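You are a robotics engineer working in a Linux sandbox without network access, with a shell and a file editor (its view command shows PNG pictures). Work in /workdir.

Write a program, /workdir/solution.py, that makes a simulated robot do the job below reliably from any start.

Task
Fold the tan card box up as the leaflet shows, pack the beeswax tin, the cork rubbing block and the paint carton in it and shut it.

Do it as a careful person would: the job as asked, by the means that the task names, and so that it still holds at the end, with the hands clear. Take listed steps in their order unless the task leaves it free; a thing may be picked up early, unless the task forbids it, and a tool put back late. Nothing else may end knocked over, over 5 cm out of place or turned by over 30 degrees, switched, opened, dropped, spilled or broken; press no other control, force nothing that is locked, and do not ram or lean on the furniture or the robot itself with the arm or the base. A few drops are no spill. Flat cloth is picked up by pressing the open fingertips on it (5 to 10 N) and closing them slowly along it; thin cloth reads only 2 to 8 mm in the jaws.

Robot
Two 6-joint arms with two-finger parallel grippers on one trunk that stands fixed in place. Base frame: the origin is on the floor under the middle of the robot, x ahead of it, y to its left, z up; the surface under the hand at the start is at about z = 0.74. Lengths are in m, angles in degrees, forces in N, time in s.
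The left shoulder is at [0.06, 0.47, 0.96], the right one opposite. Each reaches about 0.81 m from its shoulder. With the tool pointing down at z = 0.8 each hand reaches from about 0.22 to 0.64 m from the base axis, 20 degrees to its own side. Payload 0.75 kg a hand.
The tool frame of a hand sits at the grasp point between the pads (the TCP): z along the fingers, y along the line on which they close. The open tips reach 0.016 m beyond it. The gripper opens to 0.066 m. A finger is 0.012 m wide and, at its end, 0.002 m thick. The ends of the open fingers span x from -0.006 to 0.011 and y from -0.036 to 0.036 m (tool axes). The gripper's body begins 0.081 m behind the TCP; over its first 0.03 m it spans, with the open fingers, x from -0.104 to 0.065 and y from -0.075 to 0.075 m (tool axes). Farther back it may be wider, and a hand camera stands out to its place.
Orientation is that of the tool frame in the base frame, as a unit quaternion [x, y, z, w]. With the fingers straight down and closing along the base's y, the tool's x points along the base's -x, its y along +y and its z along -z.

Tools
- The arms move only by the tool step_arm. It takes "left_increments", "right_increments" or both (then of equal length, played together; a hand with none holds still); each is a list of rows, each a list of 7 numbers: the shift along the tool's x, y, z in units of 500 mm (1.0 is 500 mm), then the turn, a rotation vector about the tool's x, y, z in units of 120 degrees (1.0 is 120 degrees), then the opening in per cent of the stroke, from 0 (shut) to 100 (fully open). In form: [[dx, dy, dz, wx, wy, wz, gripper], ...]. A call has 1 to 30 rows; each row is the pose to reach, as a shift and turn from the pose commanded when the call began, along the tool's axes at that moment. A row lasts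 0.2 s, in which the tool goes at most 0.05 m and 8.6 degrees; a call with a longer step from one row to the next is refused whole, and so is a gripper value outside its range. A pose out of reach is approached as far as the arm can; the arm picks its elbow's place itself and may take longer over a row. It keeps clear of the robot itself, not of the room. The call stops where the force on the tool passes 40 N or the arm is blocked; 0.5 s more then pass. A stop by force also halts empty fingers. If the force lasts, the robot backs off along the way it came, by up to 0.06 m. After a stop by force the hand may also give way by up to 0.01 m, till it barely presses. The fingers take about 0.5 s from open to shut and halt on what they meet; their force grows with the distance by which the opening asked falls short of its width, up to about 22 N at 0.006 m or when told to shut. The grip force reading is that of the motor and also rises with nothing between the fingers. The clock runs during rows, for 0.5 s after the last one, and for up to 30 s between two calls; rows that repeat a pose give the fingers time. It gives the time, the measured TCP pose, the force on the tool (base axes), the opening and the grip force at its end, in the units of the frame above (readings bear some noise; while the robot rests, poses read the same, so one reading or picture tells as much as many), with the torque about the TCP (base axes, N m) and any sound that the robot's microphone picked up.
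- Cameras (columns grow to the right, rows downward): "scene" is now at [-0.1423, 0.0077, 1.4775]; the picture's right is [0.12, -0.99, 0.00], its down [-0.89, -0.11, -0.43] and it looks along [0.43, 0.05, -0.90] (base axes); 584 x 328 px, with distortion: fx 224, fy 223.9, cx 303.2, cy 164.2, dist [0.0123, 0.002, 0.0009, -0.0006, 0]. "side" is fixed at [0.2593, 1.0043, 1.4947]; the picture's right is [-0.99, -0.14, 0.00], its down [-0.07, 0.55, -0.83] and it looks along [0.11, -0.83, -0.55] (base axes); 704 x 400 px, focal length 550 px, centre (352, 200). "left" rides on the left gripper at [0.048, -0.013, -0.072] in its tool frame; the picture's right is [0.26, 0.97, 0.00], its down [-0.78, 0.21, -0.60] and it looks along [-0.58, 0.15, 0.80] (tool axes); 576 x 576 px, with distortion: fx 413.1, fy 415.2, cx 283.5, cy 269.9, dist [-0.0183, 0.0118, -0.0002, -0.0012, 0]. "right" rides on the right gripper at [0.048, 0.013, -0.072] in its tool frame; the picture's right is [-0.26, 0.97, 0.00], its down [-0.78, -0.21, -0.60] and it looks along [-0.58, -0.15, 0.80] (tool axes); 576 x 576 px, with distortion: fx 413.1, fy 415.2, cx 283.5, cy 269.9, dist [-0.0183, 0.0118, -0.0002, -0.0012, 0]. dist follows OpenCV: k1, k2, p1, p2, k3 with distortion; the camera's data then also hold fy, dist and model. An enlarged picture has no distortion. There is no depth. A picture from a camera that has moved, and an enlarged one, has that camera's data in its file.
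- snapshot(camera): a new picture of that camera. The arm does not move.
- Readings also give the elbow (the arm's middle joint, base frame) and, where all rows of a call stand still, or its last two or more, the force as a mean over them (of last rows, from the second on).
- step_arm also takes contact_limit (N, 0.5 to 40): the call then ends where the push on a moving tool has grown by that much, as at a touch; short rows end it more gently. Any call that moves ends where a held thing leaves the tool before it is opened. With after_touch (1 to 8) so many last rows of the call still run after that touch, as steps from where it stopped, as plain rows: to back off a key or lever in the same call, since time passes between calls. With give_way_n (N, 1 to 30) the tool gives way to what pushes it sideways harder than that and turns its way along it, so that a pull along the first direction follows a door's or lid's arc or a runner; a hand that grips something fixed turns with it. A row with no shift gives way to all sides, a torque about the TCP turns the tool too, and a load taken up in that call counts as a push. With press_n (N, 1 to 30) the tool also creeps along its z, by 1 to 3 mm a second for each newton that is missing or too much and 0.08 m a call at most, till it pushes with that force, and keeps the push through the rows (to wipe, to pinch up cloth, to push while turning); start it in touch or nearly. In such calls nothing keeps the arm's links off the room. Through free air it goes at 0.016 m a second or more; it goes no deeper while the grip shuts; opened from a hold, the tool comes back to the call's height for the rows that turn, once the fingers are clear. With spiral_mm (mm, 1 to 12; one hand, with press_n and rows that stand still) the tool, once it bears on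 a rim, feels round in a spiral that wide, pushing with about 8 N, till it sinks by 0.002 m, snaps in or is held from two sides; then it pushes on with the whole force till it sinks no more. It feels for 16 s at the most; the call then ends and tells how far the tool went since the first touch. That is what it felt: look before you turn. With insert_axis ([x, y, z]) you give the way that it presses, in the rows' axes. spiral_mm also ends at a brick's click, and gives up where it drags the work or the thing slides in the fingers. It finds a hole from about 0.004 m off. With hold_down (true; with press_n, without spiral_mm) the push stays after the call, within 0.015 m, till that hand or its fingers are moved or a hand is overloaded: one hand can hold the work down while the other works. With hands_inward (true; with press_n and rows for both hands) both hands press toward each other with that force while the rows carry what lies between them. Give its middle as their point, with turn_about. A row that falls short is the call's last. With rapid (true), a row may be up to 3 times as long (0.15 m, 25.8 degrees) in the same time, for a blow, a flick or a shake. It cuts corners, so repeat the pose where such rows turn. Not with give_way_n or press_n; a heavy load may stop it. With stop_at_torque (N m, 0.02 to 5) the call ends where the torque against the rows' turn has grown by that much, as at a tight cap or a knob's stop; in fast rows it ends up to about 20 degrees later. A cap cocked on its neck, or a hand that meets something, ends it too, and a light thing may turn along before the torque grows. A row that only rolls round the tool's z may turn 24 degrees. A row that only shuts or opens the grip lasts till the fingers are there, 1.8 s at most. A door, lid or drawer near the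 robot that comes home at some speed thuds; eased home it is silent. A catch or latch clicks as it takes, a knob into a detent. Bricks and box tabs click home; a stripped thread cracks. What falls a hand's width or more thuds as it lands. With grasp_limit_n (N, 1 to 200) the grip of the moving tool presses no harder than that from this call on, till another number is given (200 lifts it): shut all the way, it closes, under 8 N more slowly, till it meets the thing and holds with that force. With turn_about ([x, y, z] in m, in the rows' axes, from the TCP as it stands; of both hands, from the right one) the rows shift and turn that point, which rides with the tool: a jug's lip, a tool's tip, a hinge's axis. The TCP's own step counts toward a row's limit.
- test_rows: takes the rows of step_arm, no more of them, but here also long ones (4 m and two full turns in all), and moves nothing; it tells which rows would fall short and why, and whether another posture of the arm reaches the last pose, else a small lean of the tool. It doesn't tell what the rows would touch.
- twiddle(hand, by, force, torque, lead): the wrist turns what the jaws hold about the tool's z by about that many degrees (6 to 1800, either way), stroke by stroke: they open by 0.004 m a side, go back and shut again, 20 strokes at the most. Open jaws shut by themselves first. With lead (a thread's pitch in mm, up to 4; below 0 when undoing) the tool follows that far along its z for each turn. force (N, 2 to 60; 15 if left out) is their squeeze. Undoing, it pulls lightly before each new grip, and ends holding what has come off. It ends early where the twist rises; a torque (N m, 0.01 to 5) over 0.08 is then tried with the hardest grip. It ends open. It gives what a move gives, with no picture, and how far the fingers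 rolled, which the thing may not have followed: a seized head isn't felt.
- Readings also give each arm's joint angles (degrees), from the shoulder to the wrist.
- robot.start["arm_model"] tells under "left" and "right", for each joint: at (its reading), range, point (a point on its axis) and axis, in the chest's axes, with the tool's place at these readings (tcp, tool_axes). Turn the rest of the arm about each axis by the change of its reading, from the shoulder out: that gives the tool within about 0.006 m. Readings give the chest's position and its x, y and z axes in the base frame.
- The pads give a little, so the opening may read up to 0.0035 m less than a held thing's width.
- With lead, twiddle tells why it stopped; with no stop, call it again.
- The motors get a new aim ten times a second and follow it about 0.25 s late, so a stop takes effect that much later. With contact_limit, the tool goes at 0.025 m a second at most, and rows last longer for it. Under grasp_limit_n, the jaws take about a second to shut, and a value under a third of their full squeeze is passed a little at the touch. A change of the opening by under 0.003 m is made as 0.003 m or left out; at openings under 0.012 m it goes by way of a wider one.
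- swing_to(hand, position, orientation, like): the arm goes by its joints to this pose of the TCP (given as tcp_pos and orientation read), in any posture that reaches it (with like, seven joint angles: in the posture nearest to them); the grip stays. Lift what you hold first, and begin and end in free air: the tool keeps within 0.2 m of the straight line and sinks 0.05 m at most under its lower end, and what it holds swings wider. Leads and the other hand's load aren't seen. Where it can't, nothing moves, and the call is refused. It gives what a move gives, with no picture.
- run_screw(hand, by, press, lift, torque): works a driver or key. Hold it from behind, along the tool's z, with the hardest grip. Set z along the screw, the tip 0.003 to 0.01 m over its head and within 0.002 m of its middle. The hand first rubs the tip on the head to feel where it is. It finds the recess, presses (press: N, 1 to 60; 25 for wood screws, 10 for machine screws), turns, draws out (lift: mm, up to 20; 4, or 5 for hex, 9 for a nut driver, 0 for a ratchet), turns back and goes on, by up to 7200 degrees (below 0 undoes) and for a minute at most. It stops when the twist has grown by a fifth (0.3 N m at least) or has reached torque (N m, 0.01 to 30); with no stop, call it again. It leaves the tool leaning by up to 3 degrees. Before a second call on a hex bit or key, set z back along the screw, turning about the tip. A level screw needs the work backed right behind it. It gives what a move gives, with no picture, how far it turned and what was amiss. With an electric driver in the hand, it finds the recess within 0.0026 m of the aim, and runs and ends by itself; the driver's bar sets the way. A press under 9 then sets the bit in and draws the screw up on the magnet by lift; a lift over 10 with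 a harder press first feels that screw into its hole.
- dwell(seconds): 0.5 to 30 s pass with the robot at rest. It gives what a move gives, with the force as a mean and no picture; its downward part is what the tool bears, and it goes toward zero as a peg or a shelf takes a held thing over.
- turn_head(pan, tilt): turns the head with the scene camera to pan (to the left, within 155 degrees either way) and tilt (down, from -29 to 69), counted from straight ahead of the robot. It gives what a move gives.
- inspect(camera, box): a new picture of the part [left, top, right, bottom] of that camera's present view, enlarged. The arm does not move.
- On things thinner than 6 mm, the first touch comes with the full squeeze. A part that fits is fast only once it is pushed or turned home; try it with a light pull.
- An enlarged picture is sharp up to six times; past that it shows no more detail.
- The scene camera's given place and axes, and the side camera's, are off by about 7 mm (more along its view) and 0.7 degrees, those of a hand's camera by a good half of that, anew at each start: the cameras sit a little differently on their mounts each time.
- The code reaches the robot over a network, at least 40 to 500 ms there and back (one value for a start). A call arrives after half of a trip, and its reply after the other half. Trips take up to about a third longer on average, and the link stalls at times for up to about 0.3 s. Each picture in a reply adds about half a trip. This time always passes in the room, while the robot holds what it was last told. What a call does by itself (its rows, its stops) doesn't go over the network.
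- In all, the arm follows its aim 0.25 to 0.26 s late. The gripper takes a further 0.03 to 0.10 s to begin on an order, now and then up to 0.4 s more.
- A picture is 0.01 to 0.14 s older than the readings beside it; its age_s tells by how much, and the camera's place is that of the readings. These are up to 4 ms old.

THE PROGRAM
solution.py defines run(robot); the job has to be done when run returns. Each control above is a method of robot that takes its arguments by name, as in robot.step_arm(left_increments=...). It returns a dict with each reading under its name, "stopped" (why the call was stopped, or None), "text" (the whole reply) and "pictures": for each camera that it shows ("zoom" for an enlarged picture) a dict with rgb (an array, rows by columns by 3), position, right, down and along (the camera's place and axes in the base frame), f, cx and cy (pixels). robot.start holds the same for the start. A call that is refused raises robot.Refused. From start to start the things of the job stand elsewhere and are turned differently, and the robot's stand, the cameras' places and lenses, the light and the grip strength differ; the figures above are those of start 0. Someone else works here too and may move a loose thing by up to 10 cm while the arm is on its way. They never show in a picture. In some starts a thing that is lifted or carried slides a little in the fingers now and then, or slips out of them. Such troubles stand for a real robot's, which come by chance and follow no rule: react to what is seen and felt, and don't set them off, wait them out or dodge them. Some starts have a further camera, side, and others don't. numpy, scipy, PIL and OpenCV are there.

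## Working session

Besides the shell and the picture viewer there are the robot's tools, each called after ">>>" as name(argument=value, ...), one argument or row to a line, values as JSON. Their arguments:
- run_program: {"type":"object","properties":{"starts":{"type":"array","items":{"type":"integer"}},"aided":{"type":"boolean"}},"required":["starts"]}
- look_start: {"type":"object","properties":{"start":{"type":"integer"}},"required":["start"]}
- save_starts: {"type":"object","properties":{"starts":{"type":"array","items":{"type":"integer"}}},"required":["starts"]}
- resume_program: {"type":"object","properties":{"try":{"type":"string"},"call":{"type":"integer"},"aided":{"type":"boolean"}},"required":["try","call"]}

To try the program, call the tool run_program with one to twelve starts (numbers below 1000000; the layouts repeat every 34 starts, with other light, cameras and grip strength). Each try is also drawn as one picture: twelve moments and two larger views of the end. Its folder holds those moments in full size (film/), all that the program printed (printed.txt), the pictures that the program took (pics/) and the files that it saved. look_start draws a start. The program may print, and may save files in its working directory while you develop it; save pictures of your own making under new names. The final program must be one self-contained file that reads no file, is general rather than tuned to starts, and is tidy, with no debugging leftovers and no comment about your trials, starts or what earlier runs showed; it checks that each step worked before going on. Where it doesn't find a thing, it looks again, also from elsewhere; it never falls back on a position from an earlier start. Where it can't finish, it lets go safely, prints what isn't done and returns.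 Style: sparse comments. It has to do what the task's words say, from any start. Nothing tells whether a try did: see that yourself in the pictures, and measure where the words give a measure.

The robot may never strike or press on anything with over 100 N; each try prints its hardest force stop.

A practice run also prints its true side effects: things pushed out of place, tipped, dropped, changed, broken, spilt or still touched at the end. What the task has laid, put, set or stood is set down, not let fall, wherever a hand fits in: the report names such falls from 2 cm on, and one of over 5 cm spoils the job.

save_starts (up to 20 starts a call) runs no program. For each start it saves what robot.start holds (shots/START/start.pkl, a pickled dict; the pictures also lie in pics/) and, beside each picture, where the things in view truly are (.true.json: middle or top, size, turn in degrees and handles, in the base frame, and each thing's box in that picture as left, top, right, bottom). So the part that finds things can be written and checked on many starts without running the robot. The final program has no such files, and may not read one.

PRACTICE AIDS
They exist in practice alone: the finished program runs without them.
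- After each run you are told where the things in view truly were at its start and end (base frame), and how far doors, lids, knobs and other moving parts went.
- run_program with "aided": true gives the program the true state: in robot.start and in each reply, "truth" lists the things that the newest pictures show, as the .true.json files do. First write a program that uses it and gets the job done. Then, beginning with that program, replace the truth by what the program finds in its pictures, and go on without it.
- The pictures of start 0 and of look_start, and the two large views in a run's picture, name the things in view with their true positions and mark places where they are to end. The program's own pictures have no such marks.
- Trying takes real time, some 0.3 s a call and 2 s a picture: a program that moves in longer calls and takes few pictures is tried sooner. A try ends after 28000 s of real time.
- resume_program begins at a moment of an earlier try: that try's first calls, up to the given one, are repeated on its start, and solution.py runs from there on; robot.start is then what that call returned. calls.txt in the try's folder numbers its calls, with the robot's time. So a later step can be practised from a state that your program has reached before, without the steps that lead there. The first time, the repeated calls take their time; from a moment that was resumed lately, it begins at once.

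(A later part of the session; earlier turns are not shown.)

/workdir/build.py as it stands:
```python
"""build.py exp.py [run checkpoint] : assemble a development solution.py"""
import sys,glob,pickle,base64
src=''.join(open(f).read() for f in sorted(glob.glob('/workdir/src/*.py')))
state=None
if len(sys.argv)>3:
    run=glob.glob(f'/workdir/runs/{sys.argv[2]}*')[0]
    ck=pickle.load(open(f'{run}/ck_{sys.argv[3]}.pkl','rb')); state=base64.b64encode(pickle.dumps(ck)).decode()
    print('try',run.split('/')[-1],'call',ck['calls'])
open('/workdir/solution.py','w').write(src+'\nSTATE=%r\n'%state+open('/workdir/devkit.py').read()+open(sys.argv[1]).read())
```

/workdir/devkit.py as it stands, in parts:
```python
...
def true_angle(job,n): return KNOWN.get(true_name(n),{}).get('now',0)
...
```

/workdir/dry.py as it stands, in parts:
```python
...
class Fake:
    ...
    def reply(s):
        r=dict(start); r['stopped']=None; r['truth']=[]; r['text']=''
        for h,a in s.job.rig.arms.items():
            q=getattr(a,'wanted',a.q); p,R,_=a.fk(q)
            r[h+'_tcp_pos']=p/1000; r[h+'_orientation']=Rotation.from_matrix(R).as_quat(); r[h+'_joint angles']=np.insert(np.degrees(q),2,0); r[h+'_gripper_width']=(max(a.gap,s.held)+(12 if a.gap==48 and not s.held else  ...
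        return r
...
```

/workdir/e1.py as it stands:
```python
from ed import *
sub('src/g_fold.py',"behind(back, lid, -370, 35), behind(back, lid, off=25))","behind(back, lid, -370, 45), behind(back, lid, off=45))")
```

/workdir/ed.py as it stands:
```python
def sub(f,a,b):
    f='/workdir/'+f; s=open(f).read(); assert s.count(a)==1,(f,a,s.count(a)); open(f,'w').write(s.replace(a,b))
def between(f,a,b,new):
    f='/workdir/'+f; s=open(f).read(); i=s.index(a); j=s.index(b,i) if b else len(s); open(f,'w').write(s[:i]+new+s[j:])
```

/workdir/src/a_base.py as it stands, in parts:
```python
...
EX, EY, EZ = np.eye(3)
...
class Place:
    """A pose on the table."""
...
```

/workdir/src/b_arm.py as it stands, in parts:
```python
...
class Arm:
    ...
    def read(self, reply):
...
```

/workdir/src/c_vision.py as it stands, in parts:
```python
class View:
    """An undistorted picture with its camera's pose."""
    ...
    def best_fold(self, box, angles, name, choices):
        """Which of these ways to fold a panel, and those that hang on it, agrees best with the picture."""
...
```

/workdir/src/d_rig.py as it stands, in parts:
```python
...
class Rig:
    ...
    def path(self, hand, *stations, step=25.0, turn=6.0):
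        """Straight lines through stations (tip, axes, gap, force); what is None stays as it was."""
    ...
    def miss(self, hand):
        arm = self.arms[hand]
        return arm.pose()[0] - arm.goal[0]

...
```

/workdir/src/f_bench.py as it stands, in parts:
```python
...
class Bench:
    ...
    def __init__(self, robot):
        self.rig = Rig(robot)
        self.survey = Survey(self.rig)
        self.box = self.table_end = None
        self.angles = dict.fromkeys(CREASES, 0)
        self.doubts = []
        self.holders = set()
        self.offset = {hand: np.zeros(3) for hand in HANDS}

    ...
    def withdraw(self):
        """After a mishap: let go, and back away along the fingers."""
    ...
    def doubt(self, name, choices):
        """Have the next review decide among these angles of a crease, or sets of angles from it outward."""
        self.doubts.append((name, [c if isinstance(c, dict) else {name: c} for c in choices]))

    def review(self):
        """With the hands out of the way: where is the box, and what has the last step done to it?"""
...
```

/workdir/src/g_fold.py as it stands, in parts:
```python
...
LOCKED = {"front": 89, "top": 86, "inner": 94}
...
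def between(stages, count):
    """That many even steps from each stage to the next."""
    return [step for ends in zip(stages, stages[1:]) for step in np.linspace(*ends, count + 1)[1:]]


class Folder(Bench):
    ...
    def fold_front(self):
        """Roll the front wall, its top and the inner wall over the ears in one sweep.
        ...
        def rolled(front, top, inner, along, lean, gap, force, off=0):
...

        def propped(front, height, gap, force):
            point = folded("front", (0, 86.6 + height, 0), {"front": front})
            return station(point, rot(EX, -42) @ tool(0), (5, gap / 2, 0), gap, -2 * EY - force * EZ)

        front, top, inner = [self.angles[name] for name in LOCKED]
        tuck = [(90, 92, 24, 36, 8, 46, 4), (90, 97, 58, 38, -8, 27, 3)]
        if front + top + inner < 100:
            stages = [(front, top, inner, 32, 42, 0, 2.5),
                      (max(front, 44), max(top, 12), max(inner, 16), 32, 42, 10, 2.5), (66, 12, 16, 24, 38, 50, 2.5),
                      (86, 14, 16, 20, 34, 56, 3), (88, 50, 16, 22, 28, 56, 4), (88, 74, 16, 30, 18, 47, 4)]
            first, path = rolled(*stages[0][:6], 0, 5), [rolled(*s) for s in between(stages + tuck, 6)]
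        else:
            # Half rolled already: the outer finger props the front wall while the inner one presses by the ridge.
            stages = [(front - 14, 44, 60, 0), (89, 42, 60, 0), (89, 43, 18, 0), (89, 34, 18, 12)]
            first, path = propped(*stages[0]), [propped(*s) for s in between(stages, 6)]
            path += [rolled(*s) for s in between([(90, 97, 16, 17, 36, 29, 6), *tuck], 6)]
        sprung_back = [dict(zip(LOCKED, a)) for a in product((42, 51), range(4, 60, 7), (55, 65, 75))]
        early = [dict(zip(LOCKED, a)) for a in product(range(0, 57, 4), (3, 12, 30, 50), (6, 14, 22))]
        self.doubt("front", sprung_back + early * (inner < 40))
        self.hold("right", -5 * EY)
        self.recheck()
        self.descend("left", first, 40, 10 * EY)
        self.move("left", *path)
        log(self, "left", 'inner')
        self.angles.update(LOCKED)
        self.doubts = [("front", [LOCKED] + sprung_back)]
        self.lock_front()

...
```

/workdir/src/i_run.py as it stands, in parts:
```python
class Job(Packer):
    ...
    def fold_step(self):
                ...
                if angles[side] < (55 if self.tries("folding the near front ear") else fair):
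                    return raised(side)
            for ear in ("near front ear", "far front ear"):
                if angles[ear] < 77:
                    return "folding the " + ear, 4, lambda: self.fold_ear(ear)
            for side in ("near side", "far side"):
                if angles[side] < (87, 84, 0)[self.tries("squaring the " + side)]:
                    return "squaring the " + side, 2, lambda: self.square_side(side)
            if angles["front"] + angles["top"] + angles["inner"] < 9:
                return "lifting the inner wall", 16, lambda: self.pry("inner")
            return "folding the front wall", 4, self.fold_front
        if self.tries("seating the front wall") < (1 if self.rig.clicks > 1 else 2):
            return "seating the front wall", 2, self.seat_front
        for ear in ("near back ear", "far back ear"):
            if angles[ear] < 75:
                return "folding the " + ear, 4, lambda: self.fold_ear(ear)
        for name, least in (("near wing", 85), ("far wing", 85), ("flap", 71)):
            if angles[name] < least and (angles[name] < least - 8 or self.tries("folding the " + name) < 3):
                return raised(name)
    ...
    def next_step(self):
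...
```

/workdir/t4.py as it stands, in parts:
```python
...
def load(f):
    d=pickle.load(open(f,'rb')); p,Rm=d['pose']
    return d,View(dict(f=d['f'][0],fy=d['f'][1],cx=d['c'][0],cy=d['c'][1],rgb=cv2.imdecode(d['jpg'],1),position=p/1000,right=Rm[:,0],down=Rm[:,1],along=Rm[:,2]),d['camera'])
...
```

```bash
cd /workdir && cat src/c_vision.py src/e_survey.py
```

```text
class View:
    """An undistorted picture with its camera's pose."""

    def __init__(self, pic, camera=None):
        self.camera = camera
        self.f = vec(pic["f"], pic.get("fy", pic["f"]))
        self.c = vec(pic["cx"], pic["cy"])
        self.rgb = np.ascontiguousarray(pic["rgb"])
        if pic.get("dist") is not None:
            K = np.array([[self.f[0], 0, self.c[0]], [0, self.f[1], self.c[1]], [0, 0, 1]])
            self.rgb = cv2.undistort(self.rgb, K, vec(*pic["dist"]))
        axes = np.column_stack([pic["right"], pic["down"], pic["along"]])
        self.given = vec(*pic["position"]) * 1000, Rotation.from_matrix(axes).as_matrix()
        self.pose = self.given
        im = cv2.GaussianBlur(self.rgb.astype(np.float32), (0, 0), 0.8)
        top = im.max(2)
        self.tan, self.red = im[..., 0] - im[..., 2], im[..., 0]
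        grey = ((top - im.min(2) < 0.24 * top) | (top < 25)).astype(np.uint8)
        self.hidden = cv2.dilate(cv2.morphologyEx(grey, cv2.MORPH_OPEN, np.ones((11, 11))), np.ones((7, 7)))

    def pixels(self, P, pose=None):
        p, R = pose or self.pose
        d = (np.atleast_2d(P) - p) @ R
        return self.c + self.f * d[:, :2] / np.maximum(d[:, 2:], 1)

    def on_plane(self, uv, z):
        p, R = self.pose
        uv = np.atleast_2d(uv)
        rays = np.c_[(uv - self.c) / self.f, np.ones(len(uv))] @ R.T
        return p + rays * ((z - p[2]) / rays[:, 2:])

    def sample(self, image, uv, outside, order=1):
        return map_coordinates(image, [uv[..., 1], uv[..., 0]], order=order, cval=outside)

    def across(self, edges, pose=None):
        """The pixels of edge points, and the edges' normals in the picture."""
        P, T, N = edges
        u = self.pixels(P, pose)
        t = self.pixels(P + T, pose) - u
        n = self.pixels(P + N, pose) - u
        t /= np.linalg.norm(t, axis=1, keepdims=True) + 1e-9
        n -= t * (n * t).sum(1, keepdims=True)
        return u, n / (np.linalg.norm(n, axis=1, keepdims=True) + 1e-9)

    def cover(self, place, parts):
        mask = np.zeros(self.tan.shape, np.uint8)
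        for part in parts:
            cv2.fillConvexPoly(mask, cv2.convexHull(np.int32(self.pixels(place.world(part)) * 16)), 1, shift=4)
        return mask

    def best_fold(self, box, angles, name, choices):
        """Which of these ways to fold a panel, and those that hang on it, agrees best with the picture."""
        moving, scores = carried_by(name), []
        rest = self.cover(box, slabs(angles, [p for p in PANELS if p not in moving]))
        card, table = colour_masks(self.rgb)
        votes = (np.float32(card) - table) * (rest == 0)
        flat = np.vstack([rim(PANELS[p], 0)[0] for p in moving])
        loose = np.tile(flat @ CREASES[name][1] > CREASES[name][2] + 8, 2)
        scale = (self.f[0] / np.linalg.norm(box.o - self.pose[0])) ** 2 * loose.sum() * 40
        for choice in choices:
            trial = {**angles, **choice}
            P, T = map(np.vstack, zip(*(folded_rim(p, trial, z) for z in (0, CARD) for p in moving)))
            eye = box.local(self.pose[0])
            u, n = self.across(box.edges((P, T, np.cross(T, P - eye) / 1000)))
            seen = loose & ~hidden_by_card(eye, P, trial) & (self.sample(self.hidden, u, 1, 0) == 0)
            step = np.abs(self.sample(self.red, u + 1.5 * n, 0) - self.sample(self.red, u - 1.5 * n, 0))
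            edge = np.sum(np.minimum(step[seen] / 30, 1) - 0.3) / loose.sum()
            scores.append(edge + np.sum(votes * self.cover(box, slabs(trial, moving))) / scale)
        return choices[np.argmax(scores)]

    def silhouette(self, box, angles, skip=()):
        """The edges, in the box frame, at which the folded box stands out against the table."""
        mask = self.cover(box, slabs(angles))
        P, T = map(np.vstack, zip(*(folded_rim(panel, angles, z) for panel in PANELS if panel not in skip
                                    for z in (0, CARD))))
        N = np.cross(T, P - box.local(self.pose[0]))
        N /= np.linalg.norm(N, axis=1, keepdims=True)
        edges = np.array([np.r_[P, P], np.r_[T, T], np.r_[N, -N]])
        u, n = self.across(box.edges(edges))
        free = [self.sample(mask, u + n * k, 1, 0) == 0 for k in (1.6, 3, 5)]
        return edges[:, np.all(free, 0)]

    def find_edges(self, edges, reach, pose=None):
        """Where the card ends near these edge points: their indices, pixels and normals."""
        (p, R), P = pose or self.pose, edges[0]
        u, n = self.across(edges, pose)
        s = np.arange(-reach - 1, reach + 1.01, 0.5)
        S = u[:, None] + n[:, None] * s[None, :, None]
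        v, hidden = self.sample(self.tan, S, np.nan), self.sample(self.hidden, S, 1, 0)
        g = np.nan_to_num(v[:, :-4] - v[:, 4:]) * (hidden[:, 2:-2] == 0)
        i, k = np.arange(len(P)), g.argmax(1)
        ok = (g[i, k] > 10) & (k > 0) & (k < g.shape[1] - 1) & ((P - p) @ R[:, 2] > 30)
        k = np.clip(k, 1, g.shape[1] - 2)
        bend = np.minimum(g[i, k - 1] - 2 * g[i, k] + g[i, k + 1], -1e-6)
        off = s[2:-2][k] + np.clip(0.25 * (g[i, k - 1] - g[i, k + 1]) / bend, -0.5, 0.5)
        return i[ok], (u + n * off[:, None])[ok], n[ok]

    def align(self, edges, reaches, turn=(0, 0, 0), spread=(8, 0.06)):
        """The camera pose that lays the edge points on the picture, and how many fit."""
        p, R = self.pose
        pivot = p + 100 * R[:, 2]

        def moved(x):
            Q = expm(R @ x[3:])
            return pivot + Q @ (p - pivot) + x[:3], Q @ R

        x = np.r_[0.0, 0, 0, turn]
        for reach in reaches:
            i, uv, n = self.find_edges(edges, reach, moved(x))
            weight = max(reach / 8, 0.5) / np.repeat(spread, 3)
            fit = least_squares(
                lambda y: np.r_[((self.pixels(edges[0][i], moved(y)) - uv) * n).sum(1), y * weight], x,
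                loss="cauchy", f_scale=max(reach / 6, 0.7), x_scale=[1] * 3 + [0.01] * 3, max_nfev=12)
            x = fit.x
        return moved(x), int((np.abs(fit.fun[:-6]) < 1).sum())



def hue(rgb):
    """From 0 for red to 1 for yellow, and -1 for what has no warm colour. Blurred rims take it from within."""
    r, g, b = np.moveaxis(cv2.blur(rgb, (3, 3)).astype(np.float32) + 1, -1, 0)
    warm = np.float32((r > 1.25 * b) & (r > 0.98 * g) & (r > 35))
    weight = cv2.erode(warm, np.ones((5, 5))) + 0.01 * warm
    yellow, red = (cv2.GaussianBlur(weight * (c - b), (0, 0), 2) for c in (g, r))
    return np.where(warm > 0, yellow / (red + 1e-6), -1)


class Plan:
    """A picture laid flat on a level plane, as a map of square cells."""

    def __init__(self, view, low, high, cell, z=TABLE):
        self.view, self.low, self.cell, self.z = view, vec(*low), cell, z
        xs, ys = (np.arange(a, b, cell) for a, b in zip(low, high))
        self.points = np.stack([*np.meshgrid(xs, ys, indexing="ij"), np.full((len(xs), len(ys)), z)], -1)
        self.uv = view.pixels(self.points.reshape(-1, 3)).reshape(len(xs), len(ys), 2).astype(np.float32)
        self.rgb = cv2.remap(view.rgb, self.uv, None, cv2.INTER_LINEAR)

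    def cells(self, points):
        return np.round((points[..., :2] - self.low) / self.cell).astype(np.int32)

    def paint(self, layer, points, value):
        cv2.fillConvexPoly(layer, cv2.convexHull(self.cells(points)[:, ::-1].copy()), float(value))

    def read(self, layer, points):
        i, j = np.moveaxis(np.clip(self.cells(points), 0, np.array(layer.shape) - 1), -1, 0)
        return layer[i, j]

    def match(self, parts, faces, near, yaws, inside, outside, reach=np.inf):
        """The place at which a thing's faces cover most of `inside`, with most of `outside` around its parts."""
        far = np.linalg.norm((self.points - near.o)[..., :2], axis=2) > reach
        best, ring = (-np.inf, near), np.ones((int(24 / self.cell) + 1,) * 2)
        for yaw in yaws:
            shadows = [self.view.on_plane(self.view.pixels(Place(near.x, near.y, yaw).world(part)), self.z) - near.o
                       for part in parts + faces]
            half = int(np.abs(np.vstack(shadows)[:, :2]).max() / self.cell) + len(ring)
            whole, face = np.zeros((2, 2 * half + 1, 2 * half + 1), np.float32)
            for k, shadow in enumerate(shadows):
                corners = cv2.convexHull(np.int32(shadow[:, 1::-1] / self.cell + half + 0.5))
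                cv2.fillConvexPoly(whole if k < len(parts) else face, corners, 1)
            outer, inner = cv2.dilate(whole, ring) - whole, face - cv2.erode(face, ring)
            score = cv2.filter2D(np.float32(inside), -1, 0.3 * inner / inner.sum() + 0.2 * face / face.sum())
            score += cv2.filter2D(np.float32(outside), -1, 0.5 * outer / outer.sum()) - 2 * far
            i, j = np.unravel_index(score.argmax(), score.shape)
            if score[i, j] > best[0]:
                best = score[i, j], Place(*self.points[i, j, :2], yaw)
        return best


def colour_masks(rgb):
    r, g, b = np.moveaxis(rgb.astype(np.float32) + 1, -1, 0)
    return (r > 1.3 * b) & (r > 1.03 * g) & (r < 1.55 * g) & (r > 45), (g > 1.15 * r) & (b > r * 0.95)


class Survey:
    """Finds the blank and uses it as the target that ties cameras and arms together."""

    def __init__(self, rig):
        self.rig = rig
        self.blank = blank_edges()
        self.head_fix = np.zeros(6)
        self.head = None
        self.card_hue = {}

    def aim_head(self, pan=0, tilt=52):
        self.rig.take(self.rig.robot.turn_head(pan=pan, tilt=tilt))
        self.head = self.rig.look("scene")

    def fixed(self, pose, fix):
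        p, R = pose
        return p + R @ fix[:3], R @ expm(fix[3:])

    def zoom(self, points):
        """An enlarged head camera picture that takes in these points."""
        uv = self.head.pixels(points)
        height, width = self.head.rgb.shape[:2]
        half = max(np.ptp(uv[:, 0]) + 12, (np.ptp(uv[:, 1]) + 12) * width / height, width / 6) / 2
        half = vec(half, half * height / width)
        middle = (uv.min(0) + uv.max(0)) / 2
        box = np.clip(np.r_[middle - half, middle + half], 0, (width, height) * 2)
        view = View(self.rig.robot.inspect(camera="scene", box=[int(v) for v in box])["pictures"]["zoom"], "scene")
        view.pose = self.fixed(view.given, self.head_fix)
        return view

    def table_view(self):
        return self.zoom([(x, y, TABLE) for x in (200, 700) for y in (-500, 430)])

    def search(self, view, angles, near=None):
        """The rough place at which the box's shape best explains the picture."""
        plan = Plan(view, (0, -660), (760, 560), 3)
        card, table = map(np.float32, colour_masks(plan.rgb))
        near, reach, swing = (near, 130, 45) if near else (Place(335, 0, 0), 280, 60)
        yaws = near.yaw + np.arange(-swing, swing + 1, 3)
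        return plan.match(slabs(angles), slabs(angles), near, yaws, card - table, table - 0.5 * card, reach)[1]

    def note_hue(self, view, box, angles):
        hues = hue(view.rgb)[(view.cover(box, slabs(angles)) > 0) & (view.hidden == 0)]
        if np.sum(hues > 0) > 1000:
            self.card_hue[view.camera] = np.median(hues[hues > 0])

    def table_end(self):
        """How far the table goes to the right."""
        plan = Plan(self.table_view(), (200, -660), (700, 0), 3)
        seen = cv2.morphologyEx(np.uint8(colour_masks(plan.rgb)[1]), cv2.MORPH_OPEN, np.ones((6, 6)))
        return plan.points[seen > 0][:, 1].min(initial=-280)

    def find_item(self, view, item, low, high):
        """The item's place within these bounds, if it is seen there."""
        ratio = hue(view.rgb) / self.card_hue[view.camera]
        likeness = np.clip(np.minimum(ratio - item.hues[0], item.hues[1] - ratio) / 0.02, -1, 1)
        near, yaws = Place(*np.add(low, high) / 2, 0), np.arange(-90, 90, 12)
        for cell in (3, 1):
            plan = Plan(view, low, high, cell, TABLE + item.HEIGHT)
            like = view.sample(likeness, plan.uv, 0)
            shown = (view.sample(view.hidden, plan.uv, 1, 0) == 0) | (like > 0)
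            score, near = plan.match([item.solid], [item.top], near, yaws[:1] if item.round else yaws, like * shown, -like)
            low, high, yaws = near.o[:2] - 80, near.o[:2] + 80, near.yaw + np.arange(-12, 13, 2)
        self.score = score
        return near if score > 0.72 else None

    def track(self, view, box, angles, skip=(), reaches=(20, 12, 8, 5, 3, 2)):
        """The box's place from its outline, and the share of the outline in view that fits."""
        x, edges = vec(box.x, box.y, box.yaw), view.silhouette(box, angles, skip)
        for reach in reaches:
            i, uv, n = view.find_edges(Place(*x).edges(edges), reach)
            if len(i) < 30:
                return box, 0
            fit = least_squares(lambda y: ((view.pixels(Place(*y).world(edges[0, i])) - uv) * n).sum(1), x,
                                loss="cauchy", f_scale=max(reach / 5, 0.7))
            x = fit.x
        shown = view.sample(view.hidden, view.pixels(Place(*x).world(edges[0])), 1, 0) == 0
        return Place(*x), np.sum(np.abs(fit.fun) < 1.2) / max(shown.sum(), 60)

    def find_blank(self):
        for pan, tilt in ((0, 52), (0, 62), (-20, 52), (20, 52)):
            self.aim_head(pan, tilt)
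            wide = self.table_view()
            box = self.track(wide, self.search(wide, {}), {}, reaches=(8, 5, 3, 2))[0]
            view = self.blank_view(box)
            if view:
                self.note_hue(view, box, {})
                return box, view
        raise Failed("the box's blank isn't seen")

    def blank_view(self, box):
        """An enlarged picture whose pose is fitted to the blank, if the blank lies there."""
        edges = box.edges(self.blank)
        view = self.zoom(edges[0])
        view.pose, count = view.align(edges, (8, 5, 3, 2))
        note(count)
        return view if count > 0.45 * len(edges[0]) else None

    def still_there(self, box, before):
        now, points = self.blank_view(box), box.world(self.blank[0])
        return bool(now) and np.abs(now.pixels(points) - before.pixels(points)).mean() < 1.5

    def forget(self):
        self.head_fix = np.zeros(6)
        for arm in self.rig.arms.values():
            arm.calib = np.zeros(15)

    def hand_pose(self, arm, shot, calib):
        q, lever, offset, turn = shot
        tip, R, _ = arm.true_fk(q, calib, lever)
        return tip + R @ (offset + calib[9:12]), R @ expm(calib[12:]) @ turn

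    def hand_view(self, hand):
        arm, view = self.rig.arms[hand], self.rig.look(hand)
        p, R, J = arm.fk(arm.q)
        view.shot = arm.q, J[2], R.T @ (view.given[0] - p) - TIP * EZ, R.T @ view.given[1]
        view.pose = self.hand_pose(arm, view.shot, arm.calib)
        return view

    def adjust(self, views, box):
        """Joint offsets, camera mounts and the blank's place that agree with all pictures."""
        arms = self.rig.arms
        arm_spread = np.r_[np.radians([1, 1.2, 1.5, 2.5, 2.5, 2.5, 2, 2, 2]), 3, 3, 3, [0.005] * 3]
        spread = np.r_[arm_spread, arm_spread, 5, 5, 7, [0.01] * 3, 10, 10, 1]
        prior = np.r_[np.zeros(36), box.x, box.y, box.yaw]
        part = {"left": slice(0, 15), "right": slice(15, 30), "scene": slice(30, 36)}

        def pose(view, x):
            if view.camera == "scene":
                return self.fixed(view.given, x[part["scene"]])
            return self.hand_pose(arms[view.camera], view.shot, x[part[view.camera]])

        def misfit(k, x):
            view, (i, uv, n) = views[k], found[k]
            return ((view.pixels(Place(*x[36:]).world(self.blank[0, i]), pose(view, x)) - uv) * n).sum(1)

        found = [view.find_edges(box.edges(self.blank), 3) for view in views]
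        x = np.r_[arms["left"].calib, arms["right"].calib, self.head_fix, box.x, box.y, box.yaw]
        for scale in (50, 10, 3, 1, 1, 1):
            H, g = np.eye(39), (x - prior) / spread
            for k, view in enumerate(views):
                r, J = misfit(k, x), np.zeros((len(found[k][0]), 39))
                for j in np.r_[part[view.camera], 36:39]:
                    J[:, j] = (misfit(k, x + 0.01 * spread * np.eye(39)[j]) - r) / 0.01
                w = 0.06 / (1 + (r / scale) ** 2)
                H, g = H + J.T @ (J * w[:, None]), g + J.T @ (w * r)
            x = x - spread * np.linalg.solve(H, g)
        arms["left"].calib, arms["right"].calib, self.head_fix = x[:15], x[15:30], x[30:36]
        note([round(np.mean(np.abs(misfit(k, x)) < 1.5), 1).item() for k in range(len(views))] if len(views) > 8 else '')
        return Place(*x[36:])
```

```bash
cd /workdir && cat > /tmp/e.py <<'EOF'
import sys; sys.path.insert(0,'/workdir')
from ed import *
f='src/g_fold.py'
sub(f,'''            first, path = rolled(*stages[0][:6], 0, 5), [rolled(*s) for s in between(stages + tuck, 6)]
''','''            first, path = rolled(*stages[0][:6], 0, 5), [rolled(*stages[0], off) for off in (1, -2, -2)]
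            path += [rolled(*s) for s in between(stages + tuck, 6)]
''')
sub(f,'''        self.doubts = [("front", [LOCKED] + sprung_back)]
''','''        self.doubts = []
        self.doubt("front", [LOCKED] + sprung_back + early)
''')
sub(f,'''        early = [dict(zip(LOCKED, a)) for a in product(range(0, 57, 4), (3, 12, 30, 50), (6, 14, 22))]
        self.doubt("front", sprung_back + early * (inner < 40))
''','''        early = [dict(zip(LOCKED, a)) for a in product(range(0, 57, 4), (3, 12, 30, 50), (3, 8, 14, 22)) if inner < 40]
        self.doubt("front", sprung_back + early)
''')
EOF
python3 /tmp/e.py; cat > t25.py <<'EOF'
import glob,pickle,sys,time
exec(''.join(open(f).read() for f in sorted(glob.glob('/workdir/src/*.py'))))
sprung_back = [dict(zip(LOCKED, a)) for a in product((42, 51), range(4, 60, 7), (55, 65, 75))]
early = [dict(zip(LOCKED, a)) for a in product(range(0, 57, 4), (3, 12, 30, 50), (3, 8, 14, 22))]
for run in sorted(glob.glob('runs/09[0-9]*'))+sorted(glob.glob('runs/08[0-9]*')):
    n=0
    for f in sorted(glob.glob(run+'/view*.pkl')):
        d=pickle.load(open(f,'rb'))
        if d['camera']!='scene' or d['tag'] or d['believed']['front']<30: continue
        v=View(dict(f=d['f'][0],fy=d['f'][1],cx=d['c'][0],cy=d['c'][1],rgb=cv2.imdecode(d['jpg'],1),right=EX,down=EY,along=EZ,position=(0,0,0)),'scene'); v.pose=d['pose']
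        t=time.time(); r=v.best_fold(Place(*d['box'][1:]),d['believed'],'front',[LOCKED]+sprung_back+early)
        print(f,list(r.values()),[round(d['angles'][k]) for k in LOCKED],'%.1f'%(time.time()-t)); break
EOF
python3 t25.py
```

```text
runs/090_start1021/view273.pkl [89, 86, 94] [90, 80, 100] 2.8
runs/090_start1023/view300.pkl [89, 86, 94] [90, 79, 100] 2.7
runs/090_start1024/view296.pkl [89, 86, 94] [90, 80, 99] 2.7
runs/091_start1024/view511.pkl [89, 86, 94] [89, 83, 96] 2.6
runs/092_start1022/view287.pkl [89, 86, 94] [90, 76, 102] 2.6
runs/092_start1028/view321.pkl [89, 86, 94] [90, 79, 100] 2.7
runs/092_start1033/view353.pkl [32, 50, 22] [41, 48, 9] 2.7
runs/092_start1048/view335.pkl [89, 86, 94] [90, 80, 99] 2.6
runs/097_start1033/view364.pkl [89, 86, 94] [90, 79, 100] 2.6
runs/098_start13/view323.pkl [89, 86, 94] [90, 78, 100] 2.7
runs/099_start1028/view312.pkl [12, 3, 3] [0, 7, 7] 2.6
runs/082_start30/view578.pkl [89, 86, 94] [89, 84, 95] 3.0
runs/083_start30/view605.pkl [89, 86, 94] [90, 84, 95] 3.0
runs/085_start13/view322.pkl [89, 86, 94] [90, 79, 100] 2.7
runs/086_start0/view419.pkl [89, 86, 94] [90, 79, 100] 2.7
runs/087_start13/view316.pkl [51, 32, 75] [52, 30, 74] 2.6
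runs/088_start13/view316.pkl [51, 32, 75] [52, 30, 74] 2.5
runs/089_start13/view316.pkl [44, 50, 8] [52, 30, 74] 2.5
```

```bash
cd /workdir && cat > /tmp/e.py <<'EOF'
import sys; sys.path.insert(0,'/workdir')
from ed import *
f='src/g_fold.py'
sub(f,'''            stages = [(front, top, inner, 32, 42, 0, 2.5),
''','''            stages = [(front * (front > 20), top, inner, 32, 42, 0, 2.5),
''')
f='src/i_run.py'
sub(f,'''            if angles["front"] + angles["top"] + angles["inner"] < 9:
''','''            missed = angles["front"] < 14 and self.done[-1:] == ["folding the front wall"]
            if missed or angles["front"] + angles["top"] + angles["inner"] < 9:
''')
sub(f,'''"folding the front wall", 4, self.fold_front''','''"folding the front wall", 6, self.fold_front''')
EOF
python3 /tmp/e.py; cat > x1.py <<'EOF'
def angles(job):
    return ' '.join('%s %.0f'%(k,true_angle(job,n)) for k,n in (('FW','front'),('WT','top'),('IW','inner'),('LE','far front ear'),('RE','near front ear')))
def experiment(job,at):
    lock=job.lock_front
    job.lock_front=lambda:job.withdraw()
    job.fold_front(); job.review(); job.lock_front=lock
    if job.angles['front']<20: return
    move=job.move
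    def m(hand,*st,**k):
        if len(st)<20: return move(hand,*st,**k)
        for i in range(0,len(st),6):
            move(hand,*st[i:i+6],**k); a=job.rig.arms[hand]
            print(i+6,'m',(job.rig.miss(hand)@job.box.R).round(),'F',(np.array(job.rig.reply['left_contact_force'])@job.box.R).round(),angles(job))
    job.move=m
    for _ in range(2):
        name,_,act=job.next_step(); print('\n>>',name,angles(job)); job.done.append(name); act(); job.review()
        if 'seat' in name: break
EOF
python3 build.py x1.py 092_start1028 295
```

```text
try 092_start1028 call 295
```

>>> resume_program(
  try="092_start1028",
  call=295,
  aided=true,
)

```text
start 1028: the program ran to its end; ended at 744 s after 47 calls; force stops 0; side effects: none; picture: runs/100_start1028/film.png
truly, at the start (base frame, m): tan card box middle [0.347, -0.032, 0.741], turned 170.0 degrees; beeswax tin middle [0.538, -0.017, 0.75], turned -103.0 degrees; tan card box inside top [0.347, -0.033, 0.743], turned 170.0 degrees; cork rubbing block middle [0.562, 0.132, 0.75], turned 54.0 degrees; paint carton middle [0.442, 0.273, 0.75], turned 119.0 degrees; tan card box back wall middle [0.328, -0.141, 0.741], turned to -0.0 degrees (shut 90.0, open 0.0); tan card box left back ear middle [0.443, -0.161, 0.741], turned to 0.0 degrees (shut 90.0, open 0.0); tan card box right back ear middle [0.214, -0.121, 0.741], turned to 0.0 degrees (shut 90.0, open 0.0); tan card box lid middle [0.31, -0.246, 0.741], turned to -0.0 degrees (shut 90.0, open 0.0); tan card box inner wall middle [0.376, 0.132, 0.741], turned to -0.0 degrees (shut 90.0, open 0.0); tan card box wall top middle [0.371, 0.105, 0.741], turned to -0.0 degrees (shut 90.0, open 0.0); tan card box right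 front ear middle [0.252, 0.099, 0.741], turned to -0.0 degrees (shut 90.0, open 0.0); tan card box front wall middle [0.366, 0.078, 0.741], turned to -0.0 degrees (shut 90.0, open 0.0); tan card box left side middle [0.462, -0.052, 0.741], turned to 0.0 degrees (shut 90.0, open 0.0); tan card box right side middle [0.233, -0.012, 0.741], turned to 0.0 degrees (shut 90.0, open 0.0); tan card box left lid wing middle [0.414, -0.267, 0.741], turned to 0.0 degrees (shut 90.0, open 0.0)
truly, at the end (base frame, m): tan card box middle [0.377, 0.067, 0.742], turned 179.0 degrees; beeswax tin middle [0.578, -0.022, 0.75], turned -105.0 degrees; tan card box inside top [0.377, 0.066, 0.743], turned 179.0 degrees; cork rubbing block middle [0.591, 0.108, 0.75], turned 55.0 degrees; paint carton middle [0.471, 0.32, 0.75], turned 125.0 degrees; tan card box lid flap middle [0.374, -0.251, 0.742], turned to 0.2 degrees (shut 90.0, open 0.0); tapered walnut key middle [0.532, 0.461, 0.757], turned -90.0 degrees; tan card box wall top middle [0.378, 0.151, 0.791], turned to 82.8 degrees (shut 90.0, open 0.0); tapered walnut key middle [0.532, 0.503, 0.757], turned -90.0 degrees; tan card box right front ear middle [0.315, 0.151, 0.766], turned to 89.6 degrees (shut 90.0, open 0.0); tan card box front wall middle [0.378, 0.154, 0.766], turned to 89.5 degrees (shut 90.0, open 0.0); tan card box inner wall middle [0.378, 0.147, 0.767], turned to 96.3 degrees (shut 90.0, open 0.0); tapered walnut key middle [0.532, 0.545, 0.757], turned -90.0 degrees; tan card box right lid wing middle [0.269, -0.152, 0.742], turned to 0.3 degrees (shut 90.0, open 0.0); pin rest middle [0.532, 0.545, 0.747], turned -90.0 degrees; tan card box lid middle [0.375, -0.15, 0.741], turned to 0.1 degrees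 (shut 90.0, open 0.0)
truly, parts that move: tan card box back wall turns from 90 (shut) to 0 (open) degrees: -0 at the start, -0.2 to 0.3 on the way, -0.2 at the end; tan card box left back ear turns from 90 (shut) to 0 (open) degrees: 0 at the start, -15.7 to 0 on the way, -15.6 at the end; tan card box right back ear turns from 90 (shut) to 0 (open) degrees: 0 at the start, -18.3 to 0 on the way, -18.3 at the end; tan card box lid turns from 90 (shut) to 0 (open) degrees: -0 at the start, -0.3 to 0.1 on the way, 0.1 at the end; tan card box inner wall turns from 90 (shut) to 0 (open) degrees: -0 at the start, -0 to 109.9 on the way, 96.3 at the end; tan card box wall top turns from 90 (shut) to 0 (open) degrees: -0 at the start, -0 to 97.7 on the way, 82.8 at the end; tan card box right front ear turns from 90 (shut) to 0 (open) degrees: -0 at the start, -0 to 90.7 on the way, 89.6 at the end; tan card box front wall turns from 90 (shut) to 0 (open) degrees: -0 at the start, -0 to 90.6 on the way, 89.5 at the end

  inner m 0,-2,2 w27 F -7,5,6 box=380,65,-1 LS=90 RS=90 LFE=90 RFE=90 LBE=-16 RBE=-18 FW=90 WT=98 IW=57 
  = (378,66,-0.6) front 48(50) top 50(52) inner 8(26) box=376,65,0 LFE=89 RFE=86 FW=50 WT=52 IW=26 
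>> folding the front wall FW 50 WT 52 IW 26 LE 89 RE 86
[reloc err [ 2.3 -0.2 -0.6] 0.88] 6 m [ 1. -1.  1.] F [-6.  7.  4.] FW 87 WT 52 IW 26 LE 89 RE 89
12 m [-0. -1.  0.] F [2. 0. 4.] FW 87 WT 52 IW 26 LE 89 RE 89
18 m [ 0. -0.  1.] F [-3.  2. 12.] FW 86 WT 82 IW 34 LE 89 RE 89
24 m [-1.  3. -1.] F [-8.  7.  5.] FW 83 WT 79 IW 44 LE 89 RE 89
30 m [-0.  1.  1.] F [-8.  7.  6.] FW 89 WT 97 IW 59 LE 90 RE 90

  inner m 0,1,1 w25 F -8,7,6 box=377,66,0 LFE=90 RFE=90 FW=89 WT=97 IW=59 
  shut g33 m -1,0,1 w9 F -6,6,0 box=377,67,-1 LS=88 FW=90 WT=70 IW=110 [heard click, click] 
  open m 0,0,-1 w30 F -2,2,2 LS=89 WT=79 IW=100 
  = (379,68,-0.6) front 89(90) top 86(79) inner 94(100)  
>> seating the front wall FW 90 WT 79 IW 100 LE 90 RE 90

  pressed m 0,1,-1 w50 F 6,-5,28 WT=83 IW=96 
  = (379,68,-0.5)  
DONE
clock 743 real 193 cpu 7
```

```bash
cd /workdir && cat src/h_pack.py
```

```text
PACKING_PLACE = Place(315, 5, 0)
GRIP = 16
UPRIGHT = [(0, 0)]
LEANS = sorted(product((0, 14, 26, 36, 45), (0, 7)), key=lambda lean: lean[0] + 6 * lean[1])
ITEM_AREA = (210, -450), (730, 480)
# Where the hands need the table beside the blank: ranges of X and Y in the box frame.
ELBOW_ROOM = (((140, 172), (30, 105)), ((125, 160), (-280, -195)), ((-40, 40), (188, 350)), ((-40, 40), (-385, -337)))


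class Packer(Folder):
    def __init__(self, robot):
        super().__init__(robot)
        self.items = [Item("paint carton", 75, 42, (-0.3, 0.58), (34, 26)),
                      Item("cork rubbing block", 70, 40, (0.66, 0.94), (34, -33), rough=True),
                      Item("beeswax tin", 53, 53, (1.07, 1.6), (-44, 0))]
        self.plan = self.foreign = None

    def look_for(self, view, item):
        """Near where it should be, and only then on the whole table."""
        middle, reach = (self.box, 170) if item.stowed else (item.place, 150) if item.place else (self.box, 350)
        item.place = self.survey.find_item(view, item, *np.clip([middle.o[:2] - reach, middle.o[:2] + reach], *ITEM_AREA))
        if not (item.place or item.stowed):
            item.place = self.survey.find_item(view, item, *ITEM_AREA)

    def find_items(self):
        """Look for the items, and chart what else is on the table."""
        for pan, tilt in ((None, None), (20, 45), (-20, 60)):
            if pan is not None:
                self.survey.aim_head(pan, tilt)
            view = self.survey.table_view()
            self.survey.note_hue(view, self.box, self.angles)
            for item in self.items:
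                if pan is None or item.place is None:
                    self.look_for(view, item)
                    spotted(self, view, item)
            if pan is None:
                first = view
            if all(item.place or item.stowed for item in self.items):
                break
        if view is not first:
            self.survey.aim_head()
        known = first.cover(self.box, slabs(self.angles))
        for item in self.items:
            if item.place:
                known |= first.cover(item.place, [item.solid])
        self.plan = plan = Plan(first, (150, -520), (780, 520), 3)
        strange = ~colour_masks(plan.rgb)[1] & (first.sample(cv2.dilate(known, np.ones((9, 9))), plan.uv, 0, 0) == 0)
        self.foreign = cv2.morphologyEx(np.float32(strange), cv2.MORPH_OPEN, np.ones((3, 3)))

    def relief(self, without):
        """Heights over the table. What stands at its back is taken to be tall."""
        x = self.plan.points[..., 0]
        heights = np.float32(np.where(x < DECK[0], 90, self.foreign * np.where(x > 600, 300, 45)))
        solids = [self.box.world(slab) for slab in slabs(self.angles)]
        solids += [item.place.world(item.solid + CARD * EZ) for item in self.items if item.place and item is not without]
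        for solid in sorted(solids, key=lambda s: s[:, 2].max()):
            self.plan.paint(heights, solid, solid[:, 2].max() - TABLE)
        return heights

    def fits(self, hand, heights, tip, R, gap):
        """Whether a hand reaches a pose of the base frame and touches nothing there."""
        arm, points = self.rig.arms[hand], tip + hull(gap) @ R.T
        tall = self.plan.read(cv2.dilate(heights, np.ones((3, 3))), points)
        if np.any((tall > 6) & (points[:, 2] < TABLE + tall + 4)):
            return False
        return all(arm.reaches(tip + up * EZ, R) for up in (0, 70))

    def clasp(self, item, hand, place, look, heights, leans):
        """The most upright station at which the open fingers stand on both sides of an item."""
        aside = np.sign(np.sin(np.radians(self.rig.arms[hand].bearing(place.o) - look)))
        floor = min(self.plan.read(heights, place.o), CARD)
        for along, across in leans:
            R = rot(vec(*polar(aside, look), 0), across) @ tool(look, look, along)
            gap = min(item.width + (16 if across else 22), STROKE)
            tip = station(place.o, R)[0]
            tip[2] = TABLE + floor + (4 if along or across else 7) - (hull(gap) @ R.T)[:, 2].min()
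            if self.fits(hand, heights, tip, R, gap):
                return tip, R, gap
        return None

    def grasps(self, item, place, heights, leans=UPRIGHT):
        """The ways to take an item at a place, the handiest first: hand, bearing of its camera, station."""
        options = []
        for hand, turn in product(HANDS, range(0, 360, 20 if item.round else 180)):
            arm, look = self.rig.arms[hand], (place.yaw + turn + 180) % 360 - 180
            twist = abs(look - arm.bearing(place.o))
            if twist < 115:
                options.append((arm.span(place.o) + twist, hand, look))
        for _, hand, look in sorted(options):
            goal = self.clasp(item, hand, place, look, heights, leans)
            if goal:
                yield hand, look, goal

    def hover(self, item, hand, R):
        """Bring the hand over an item, and find the item with the hand's own camera."""
        point = item.place.o + 20 * EZ - 55 * R[:, 2] + 14 * R[:, 0]
        self.rig.move(hand, station(point + 30 * EZ, R, gap=STROKE), step=40, turn=8)
        self.rig.move(hand, station(point, R), step=12)
        view = self.survey.hand_view(hand)
        seen = self.survey.find_item(view, item, item.place.o[:2] - 90, item.place.o[:2] + 90)
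        spotted(self, view, item, seen)
        turn = 0 if item.round or not seen else (seen.yaw - item.place.yaw + 90) % 180 - 90
        if not seen or np.linalg.norm(seen.o - item.place.o) > 32 or abs(turn) > 14:
            raise Failed("the %s isn't where it was" % item.name)
        # The flatter the line of sight, the less it tells of the distance.
        shift, ahead = seen.o - item.place.o, unit(item.place.o + item.HEIGHT * EZ - view.pose[0]) * (1, 1, 0)
        shift -= 0.8 * (shift @ ahead) * ahead
        if np.linalg.norm(shift) > 16:
            raise Failed("the %s has moved" % item.name)
        return shift, turn

    def take(self, item, hand, goal):
        """Grip an item. Gives the hand's pose, as its camera has corrected it."""
        rig, (tip, R, gap) = self.rig, goal
        shift, turn = self.hover(item, hand, R)
        tip, R = tip + shift, rot(EZ, turn) @ R
        rig.move(hand, (tip + 36 * EZ, R, gap), (tip + 24 * EZ,), step=12)
        rig.settle(hand)
        rig.move(hand, (tip,), step=8)
        self.expect_free(hand)
        rig.settle(hand, 2)
        rig.move(hand, *[(tip, R, 0)] * 6, grasp_limit_n=GRIP)
        log(self, hand, 'gripped g%.0f' % rig.arms[hand].grip)
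        self.expect_held(item, hand)
        rig.carrying, item.stowed = True, False
        return tip, R

    def expect_held(self, item, hand):
        if abs(self.rig.arms[hand].width - item.width) > 7:
            raise Failed("the %s isn't in the fingers" % item.name)

    def let_go(self, item, hand, wider):
        self.rig.carrying = False
        self.expect_held(item, hand)
        tip = self.rig.arms[hand].goal[0]
        self.rig.move(hand, *[(tip, None, item.width + wider)] * 3, (tip + 70 * EZ,), step=12, grasp_limit_n=200)

    def free_ways(self, item, wanted, heights, gripped):
        """Straight ways over the table that bring an item to a wanted place, the shortest first."""
        start, outline = item.place, item.outline * (1 + 8 / item.width)
        step = 1 + CARD * (gripped or self.plan.read(heights, start.world(outline)).any())
        moves = product(range(-240, 241, 8), range(-240, 241, 8), (0, -25, 25, -50, 50) if gripped else (0,))
        for move in sorted(moves, key=lambda m: np.hypot(m[0], m[1]) + abs(m[2])):
            end = start.moved(*move)
            if self.plan.read(heights, end.world(outline)).any() or not wanted(end):
                continue
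            way = [start.moved(*m) for m in np.linspace(np.zeros(3), move, 3 + int(np.hypot(*move[:2]) / 15))]
            if all(self.plan.read(heights, place.world(outline)).max() < step for place in way[1:]):
                self.last_move = move
                yield way

    def slide(self, item, *wishes):
        """Move an item over the table: with the fingertips if there is a way for that, else gripped."""
        heights = self.relief(item)
        grasps = list(self.grasps(item, item.place, heights, LEANS))
        for wanted in wishes:
            for way in islice(self.free_ways(item, wanted, heights, False), 250):
                for towing in self.towings(item, item.place, way[-1].o - way[0].o, heights):
                    note('slide', item.name, towing[0], self.last_move, towing[1])
                    return self.tow(item, *towing)
            for way in islice(self.free_ways(item, wanted, heights, True), 300 if grasps else 0):
                for hand, look, goal in grasps:
                    stops = [self.clasp(item, hand, p, look + p.yaw - item.place.yaw, heights, LEANS) for p in way]
                    if all(stops):
                        note('slide', item.name, hand, self.last_move, [np.degrees(np.arccos(-s[1][2, 2])).round().item() for s in (goal, stops[-1])], goal[2])
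                        return self.skim(item, hand, goal, stops)
        raise Failed("there is no free way for the %s" % item.name)

    def stretched(self, hand, wrist, point):
        """Fingertips on a point, leaning so that the wrist stays about that far from the shoulder."""
        arm = self.rig.arms[hand]
        lean = np.degrees(np.arcsin(np.clip((arm.span(point) - wrist) / 200, 0.15, 0.76)))
        return station(point, tool(arm.bearing(point), arm.bearing(point), lean), (8, 0, 0))[:2]

    def stroke(self, item, place, hand, shift):
        """Where the fingertips begin and end, and how hard they press. They go on top of a smooth thing.
        A rough one would stick, so they push it away from the shoulder or hook it in by its far edge."""
        way = unit(shift)
        if not item.rough:
            top = place.o + (item.HEIGHT - 2) * EZ
            return top - 5 * way, top + shift - 2 * way, 7
        outward = way @ (*polar(1, self.rig.arms[hand].bearing(place.o)), 0)
        if abs(outward) < 0.7:
            return None
        outline = place.world(item.outline) - place.o
        edge = place.o + np.min(outline[np.abs(outline @ np.cross(way, EZ)) < 16] @ way) * way
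        height, press = (9, 0) if outward > 0 else (6, 4)
        return edge + height * EZ - 14 * way, edge + height * EZ + shift - 4 * way, press

    def towings(self, item, place, shift, heights):
        """The strokes by which a hand can shift an item from a place."""
        for hand, wrist in product(sorted(HANDS, key=lambda h: self.rig.arms[h].span(place.o + shift / 2)), (560, 505)):
            stroke = self.stroke(item, place, hand, shift)
            if stroke and all(self.fits(hand, heights, *self.stretched(hand, wrist, p), 16)
                              for p in np.linspace(*stroke[:2], 4)):
                yield hand, wrist, *stroke

    def tow(self, item, hand, wrist, start, end, press):
        rig, way = self.rig, unit(end - start)
        shift = self.hover(item, hand, self.stretched(hand, wrist, item.place.o)[1])[0]
        points = np.linspace(start, end, 2 + int((end - start) @ way / 10)) + shift
        tip, R = self.stretched(hand, wrist, points[0])
        over = vec(*tip[:2], TABLE + item.HEIGHT + 8)
        rig.move(hand, (over + 18 * EZ, R, 16), (over,), step=12)
        rig.settle(hand, 2)
        rig.move(hand, *[(tip, R, None, -press * EZ)] * 2, step=3)
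        log(self, hand, 'pressed')
        rig.move(hand, *[(*self.stretched(hand, wrist, p), None, press * (0.7 * way - EZ)) for p in points])
        log(self, hand, 'dragged')
        tip = rig.arms[hand].pose()[0]
        rig.move(hand, (tip,), (tip + 8 * EZ - 4 * way * item.rough,), (tip + 70 * EZ,), step=14)

    def skim(self, item, hand, goal, stops):
        """The item skims the table and turns between the pads as the hand changes its lean."""
        self.take(item, hand, goal)
        self.rig.move(hand, *[(tip + 4 * EZ, R) for tip, R, _ in stops], (stops[-1][0],), (None,), step=12, turn=4,
                      grasp_limit_n=7)
        log(self, hand, 'skimmed')
        self.let_go(item, hand, 14)

    def folding_place(self, first=None):
        """The flap must lie on the table, and at first the near side must lie well away from the robot's body."""
        first = self.angles["near side"] < 50 if first is None else first
        return Place(394 if first else 379, max(45, self.table_end + 365), 0)

    def work_zone(self, margin):
        zone = np.zeros(self.foreign.shape, np.float32)
        for flat, now in zip(slabs({}), slabs(self.angles)):
            self.plan.paint(zone, np.vstack([self.folding_place().world(flat), self.box.world(now)]), 1)
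        zone = cv2.dilate(zone, np.ones((3, 3)))
        for xs, ys in ELBOW_ROOM:
            self.plan.paint(zone, self.folding_place(False).world(list(product(xs, ys, (0,)))), 1)
        return cv2.dilate(zone, np.ones((2 * margin // 3 + 1,) * 2))

    def in_the_way(self):
        zone = self.work_zone(0)
        return [item for item in self.items if item.place and self.plan.read(zone, item.place.world(item.outline)).any()]

    def put_aside(self, item):
        """Out of the work's way, to a place from which it can be fetched again."""
        zone, heights = self.work_zone(6), cv2.dilate(self.relief(item), np.ones((5, 5)))

        def parked(place, margin):
            if self.plan.read(zone, place.world(item.outline)).any():
                return False
            place, shifts = place.moved(margin, 0, 0), [vec(*polar(20, way), 0) for way in (180, 145, 215)]
            return (any(any(self.towings(item, place, shift, heights)) for shift in shifts)
                    or any(self.grasps(item, place, heights, LEANS)))

        self.slide(item, lambda place: parked(place, 14), lambda place: parked(place, 4))

    def distance(self, place):
        return min(arm.span(place.o) for arm in self.rig.arms.values())

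    def bring_near(self, item):
        """To where a hand can take it from above, or else a part of the way."""
        heights = cv2.dilate(self.relief(item), np.ones((7, 7)))

        def nearer(place, by):
            free = not self.plan.read(heights, place.world(item.outline)).any()
            return free and self.distance(place) < self.distance(item.place) - by

        self.slide(item, lambda place: self.distance(place) < 555 and any(self.grasps(item, place, heights)),
                   lambda place: nearer(place, 35), lambda place: nearer(place, 12))

    def inside(self, item):
        x, y, _ = self.box.local(item.place.world(item.outline)).T
        return np.abs(x).max() < 82 and -82 < y.min() and y.max() < 68

    def slot_for(self, item, hand):
        """The item's own slot, or the free spot nearest to it: a station of the box frame."""
        heights = self.relief(item)
        spots = product(range(-48, 49, 4), range(-44, 37, 4), (0, 90 if hand == "right" else -90))
        for x, y, look in sorted([(*item.slot, 0), *spots], key=lambda s: np.hypot(*np.subtract(s[:2], item.slot)) + abs(s[2])):
            outline = Place(x, y, look).world(item.outline * (1 + 6 / item.width)) - TABLE * EZ
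            goal = station((x, y, 9), tool(look), gap=item.width + 8)
            if (np.abs(outline[:, 0]).max() < 81 and np.abs(outline[:, 1] + 3).max() < 70
                    and self.plan.read(heights, self.box.world(outline)).max() < 10
                    and self.fits(hand, heights * (heights < 30), *self.based(hand, *goal)[:3])
                    and self.rig.arms[hand].reaches(self.box.world(goal[0]), self.box.R @ goal[1])):
                return goal
        raise Failed("there is no room in the box for the %s" % item.name)

    def pack(self, item, hand, goal):
        rig = self.rig
        self.offset[hand][:] = 0
        slot, upright, _, _ = self.slot_for(item, hand)
        tip, R = self.take(item, hand, goal)
        rig.move(hand, (tip + 10 * EZ,), (tip + 66 * EZ,), (tip + 66 * EZ,), step=15)
        self.move(hand, (slot + 64 * EZ, upright), step=30)
        log(self, hand, 'over')
        self.expect_held(item, hand)
        try:
            self.recheck(8)
        except Failed:
            rig.move(hand, (tip + 66 * EZ, R), (tip + 66 * EZ,), (tip + 15 * EZ,), (tip,), (tip,), step=15)
            raise
        self.move(hand, (slot + 50 * EZ,))
        rig.settle(hand)
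        self.move(hand, (slot + 12 * EZ,), step=10)
        self.move(hand, (slot,), (slot,), step=4)
        log(self, hand, 'down')
        self.expect_free(hand)
        self.let_go(item, hand, 8)
        item.stowed = True
```

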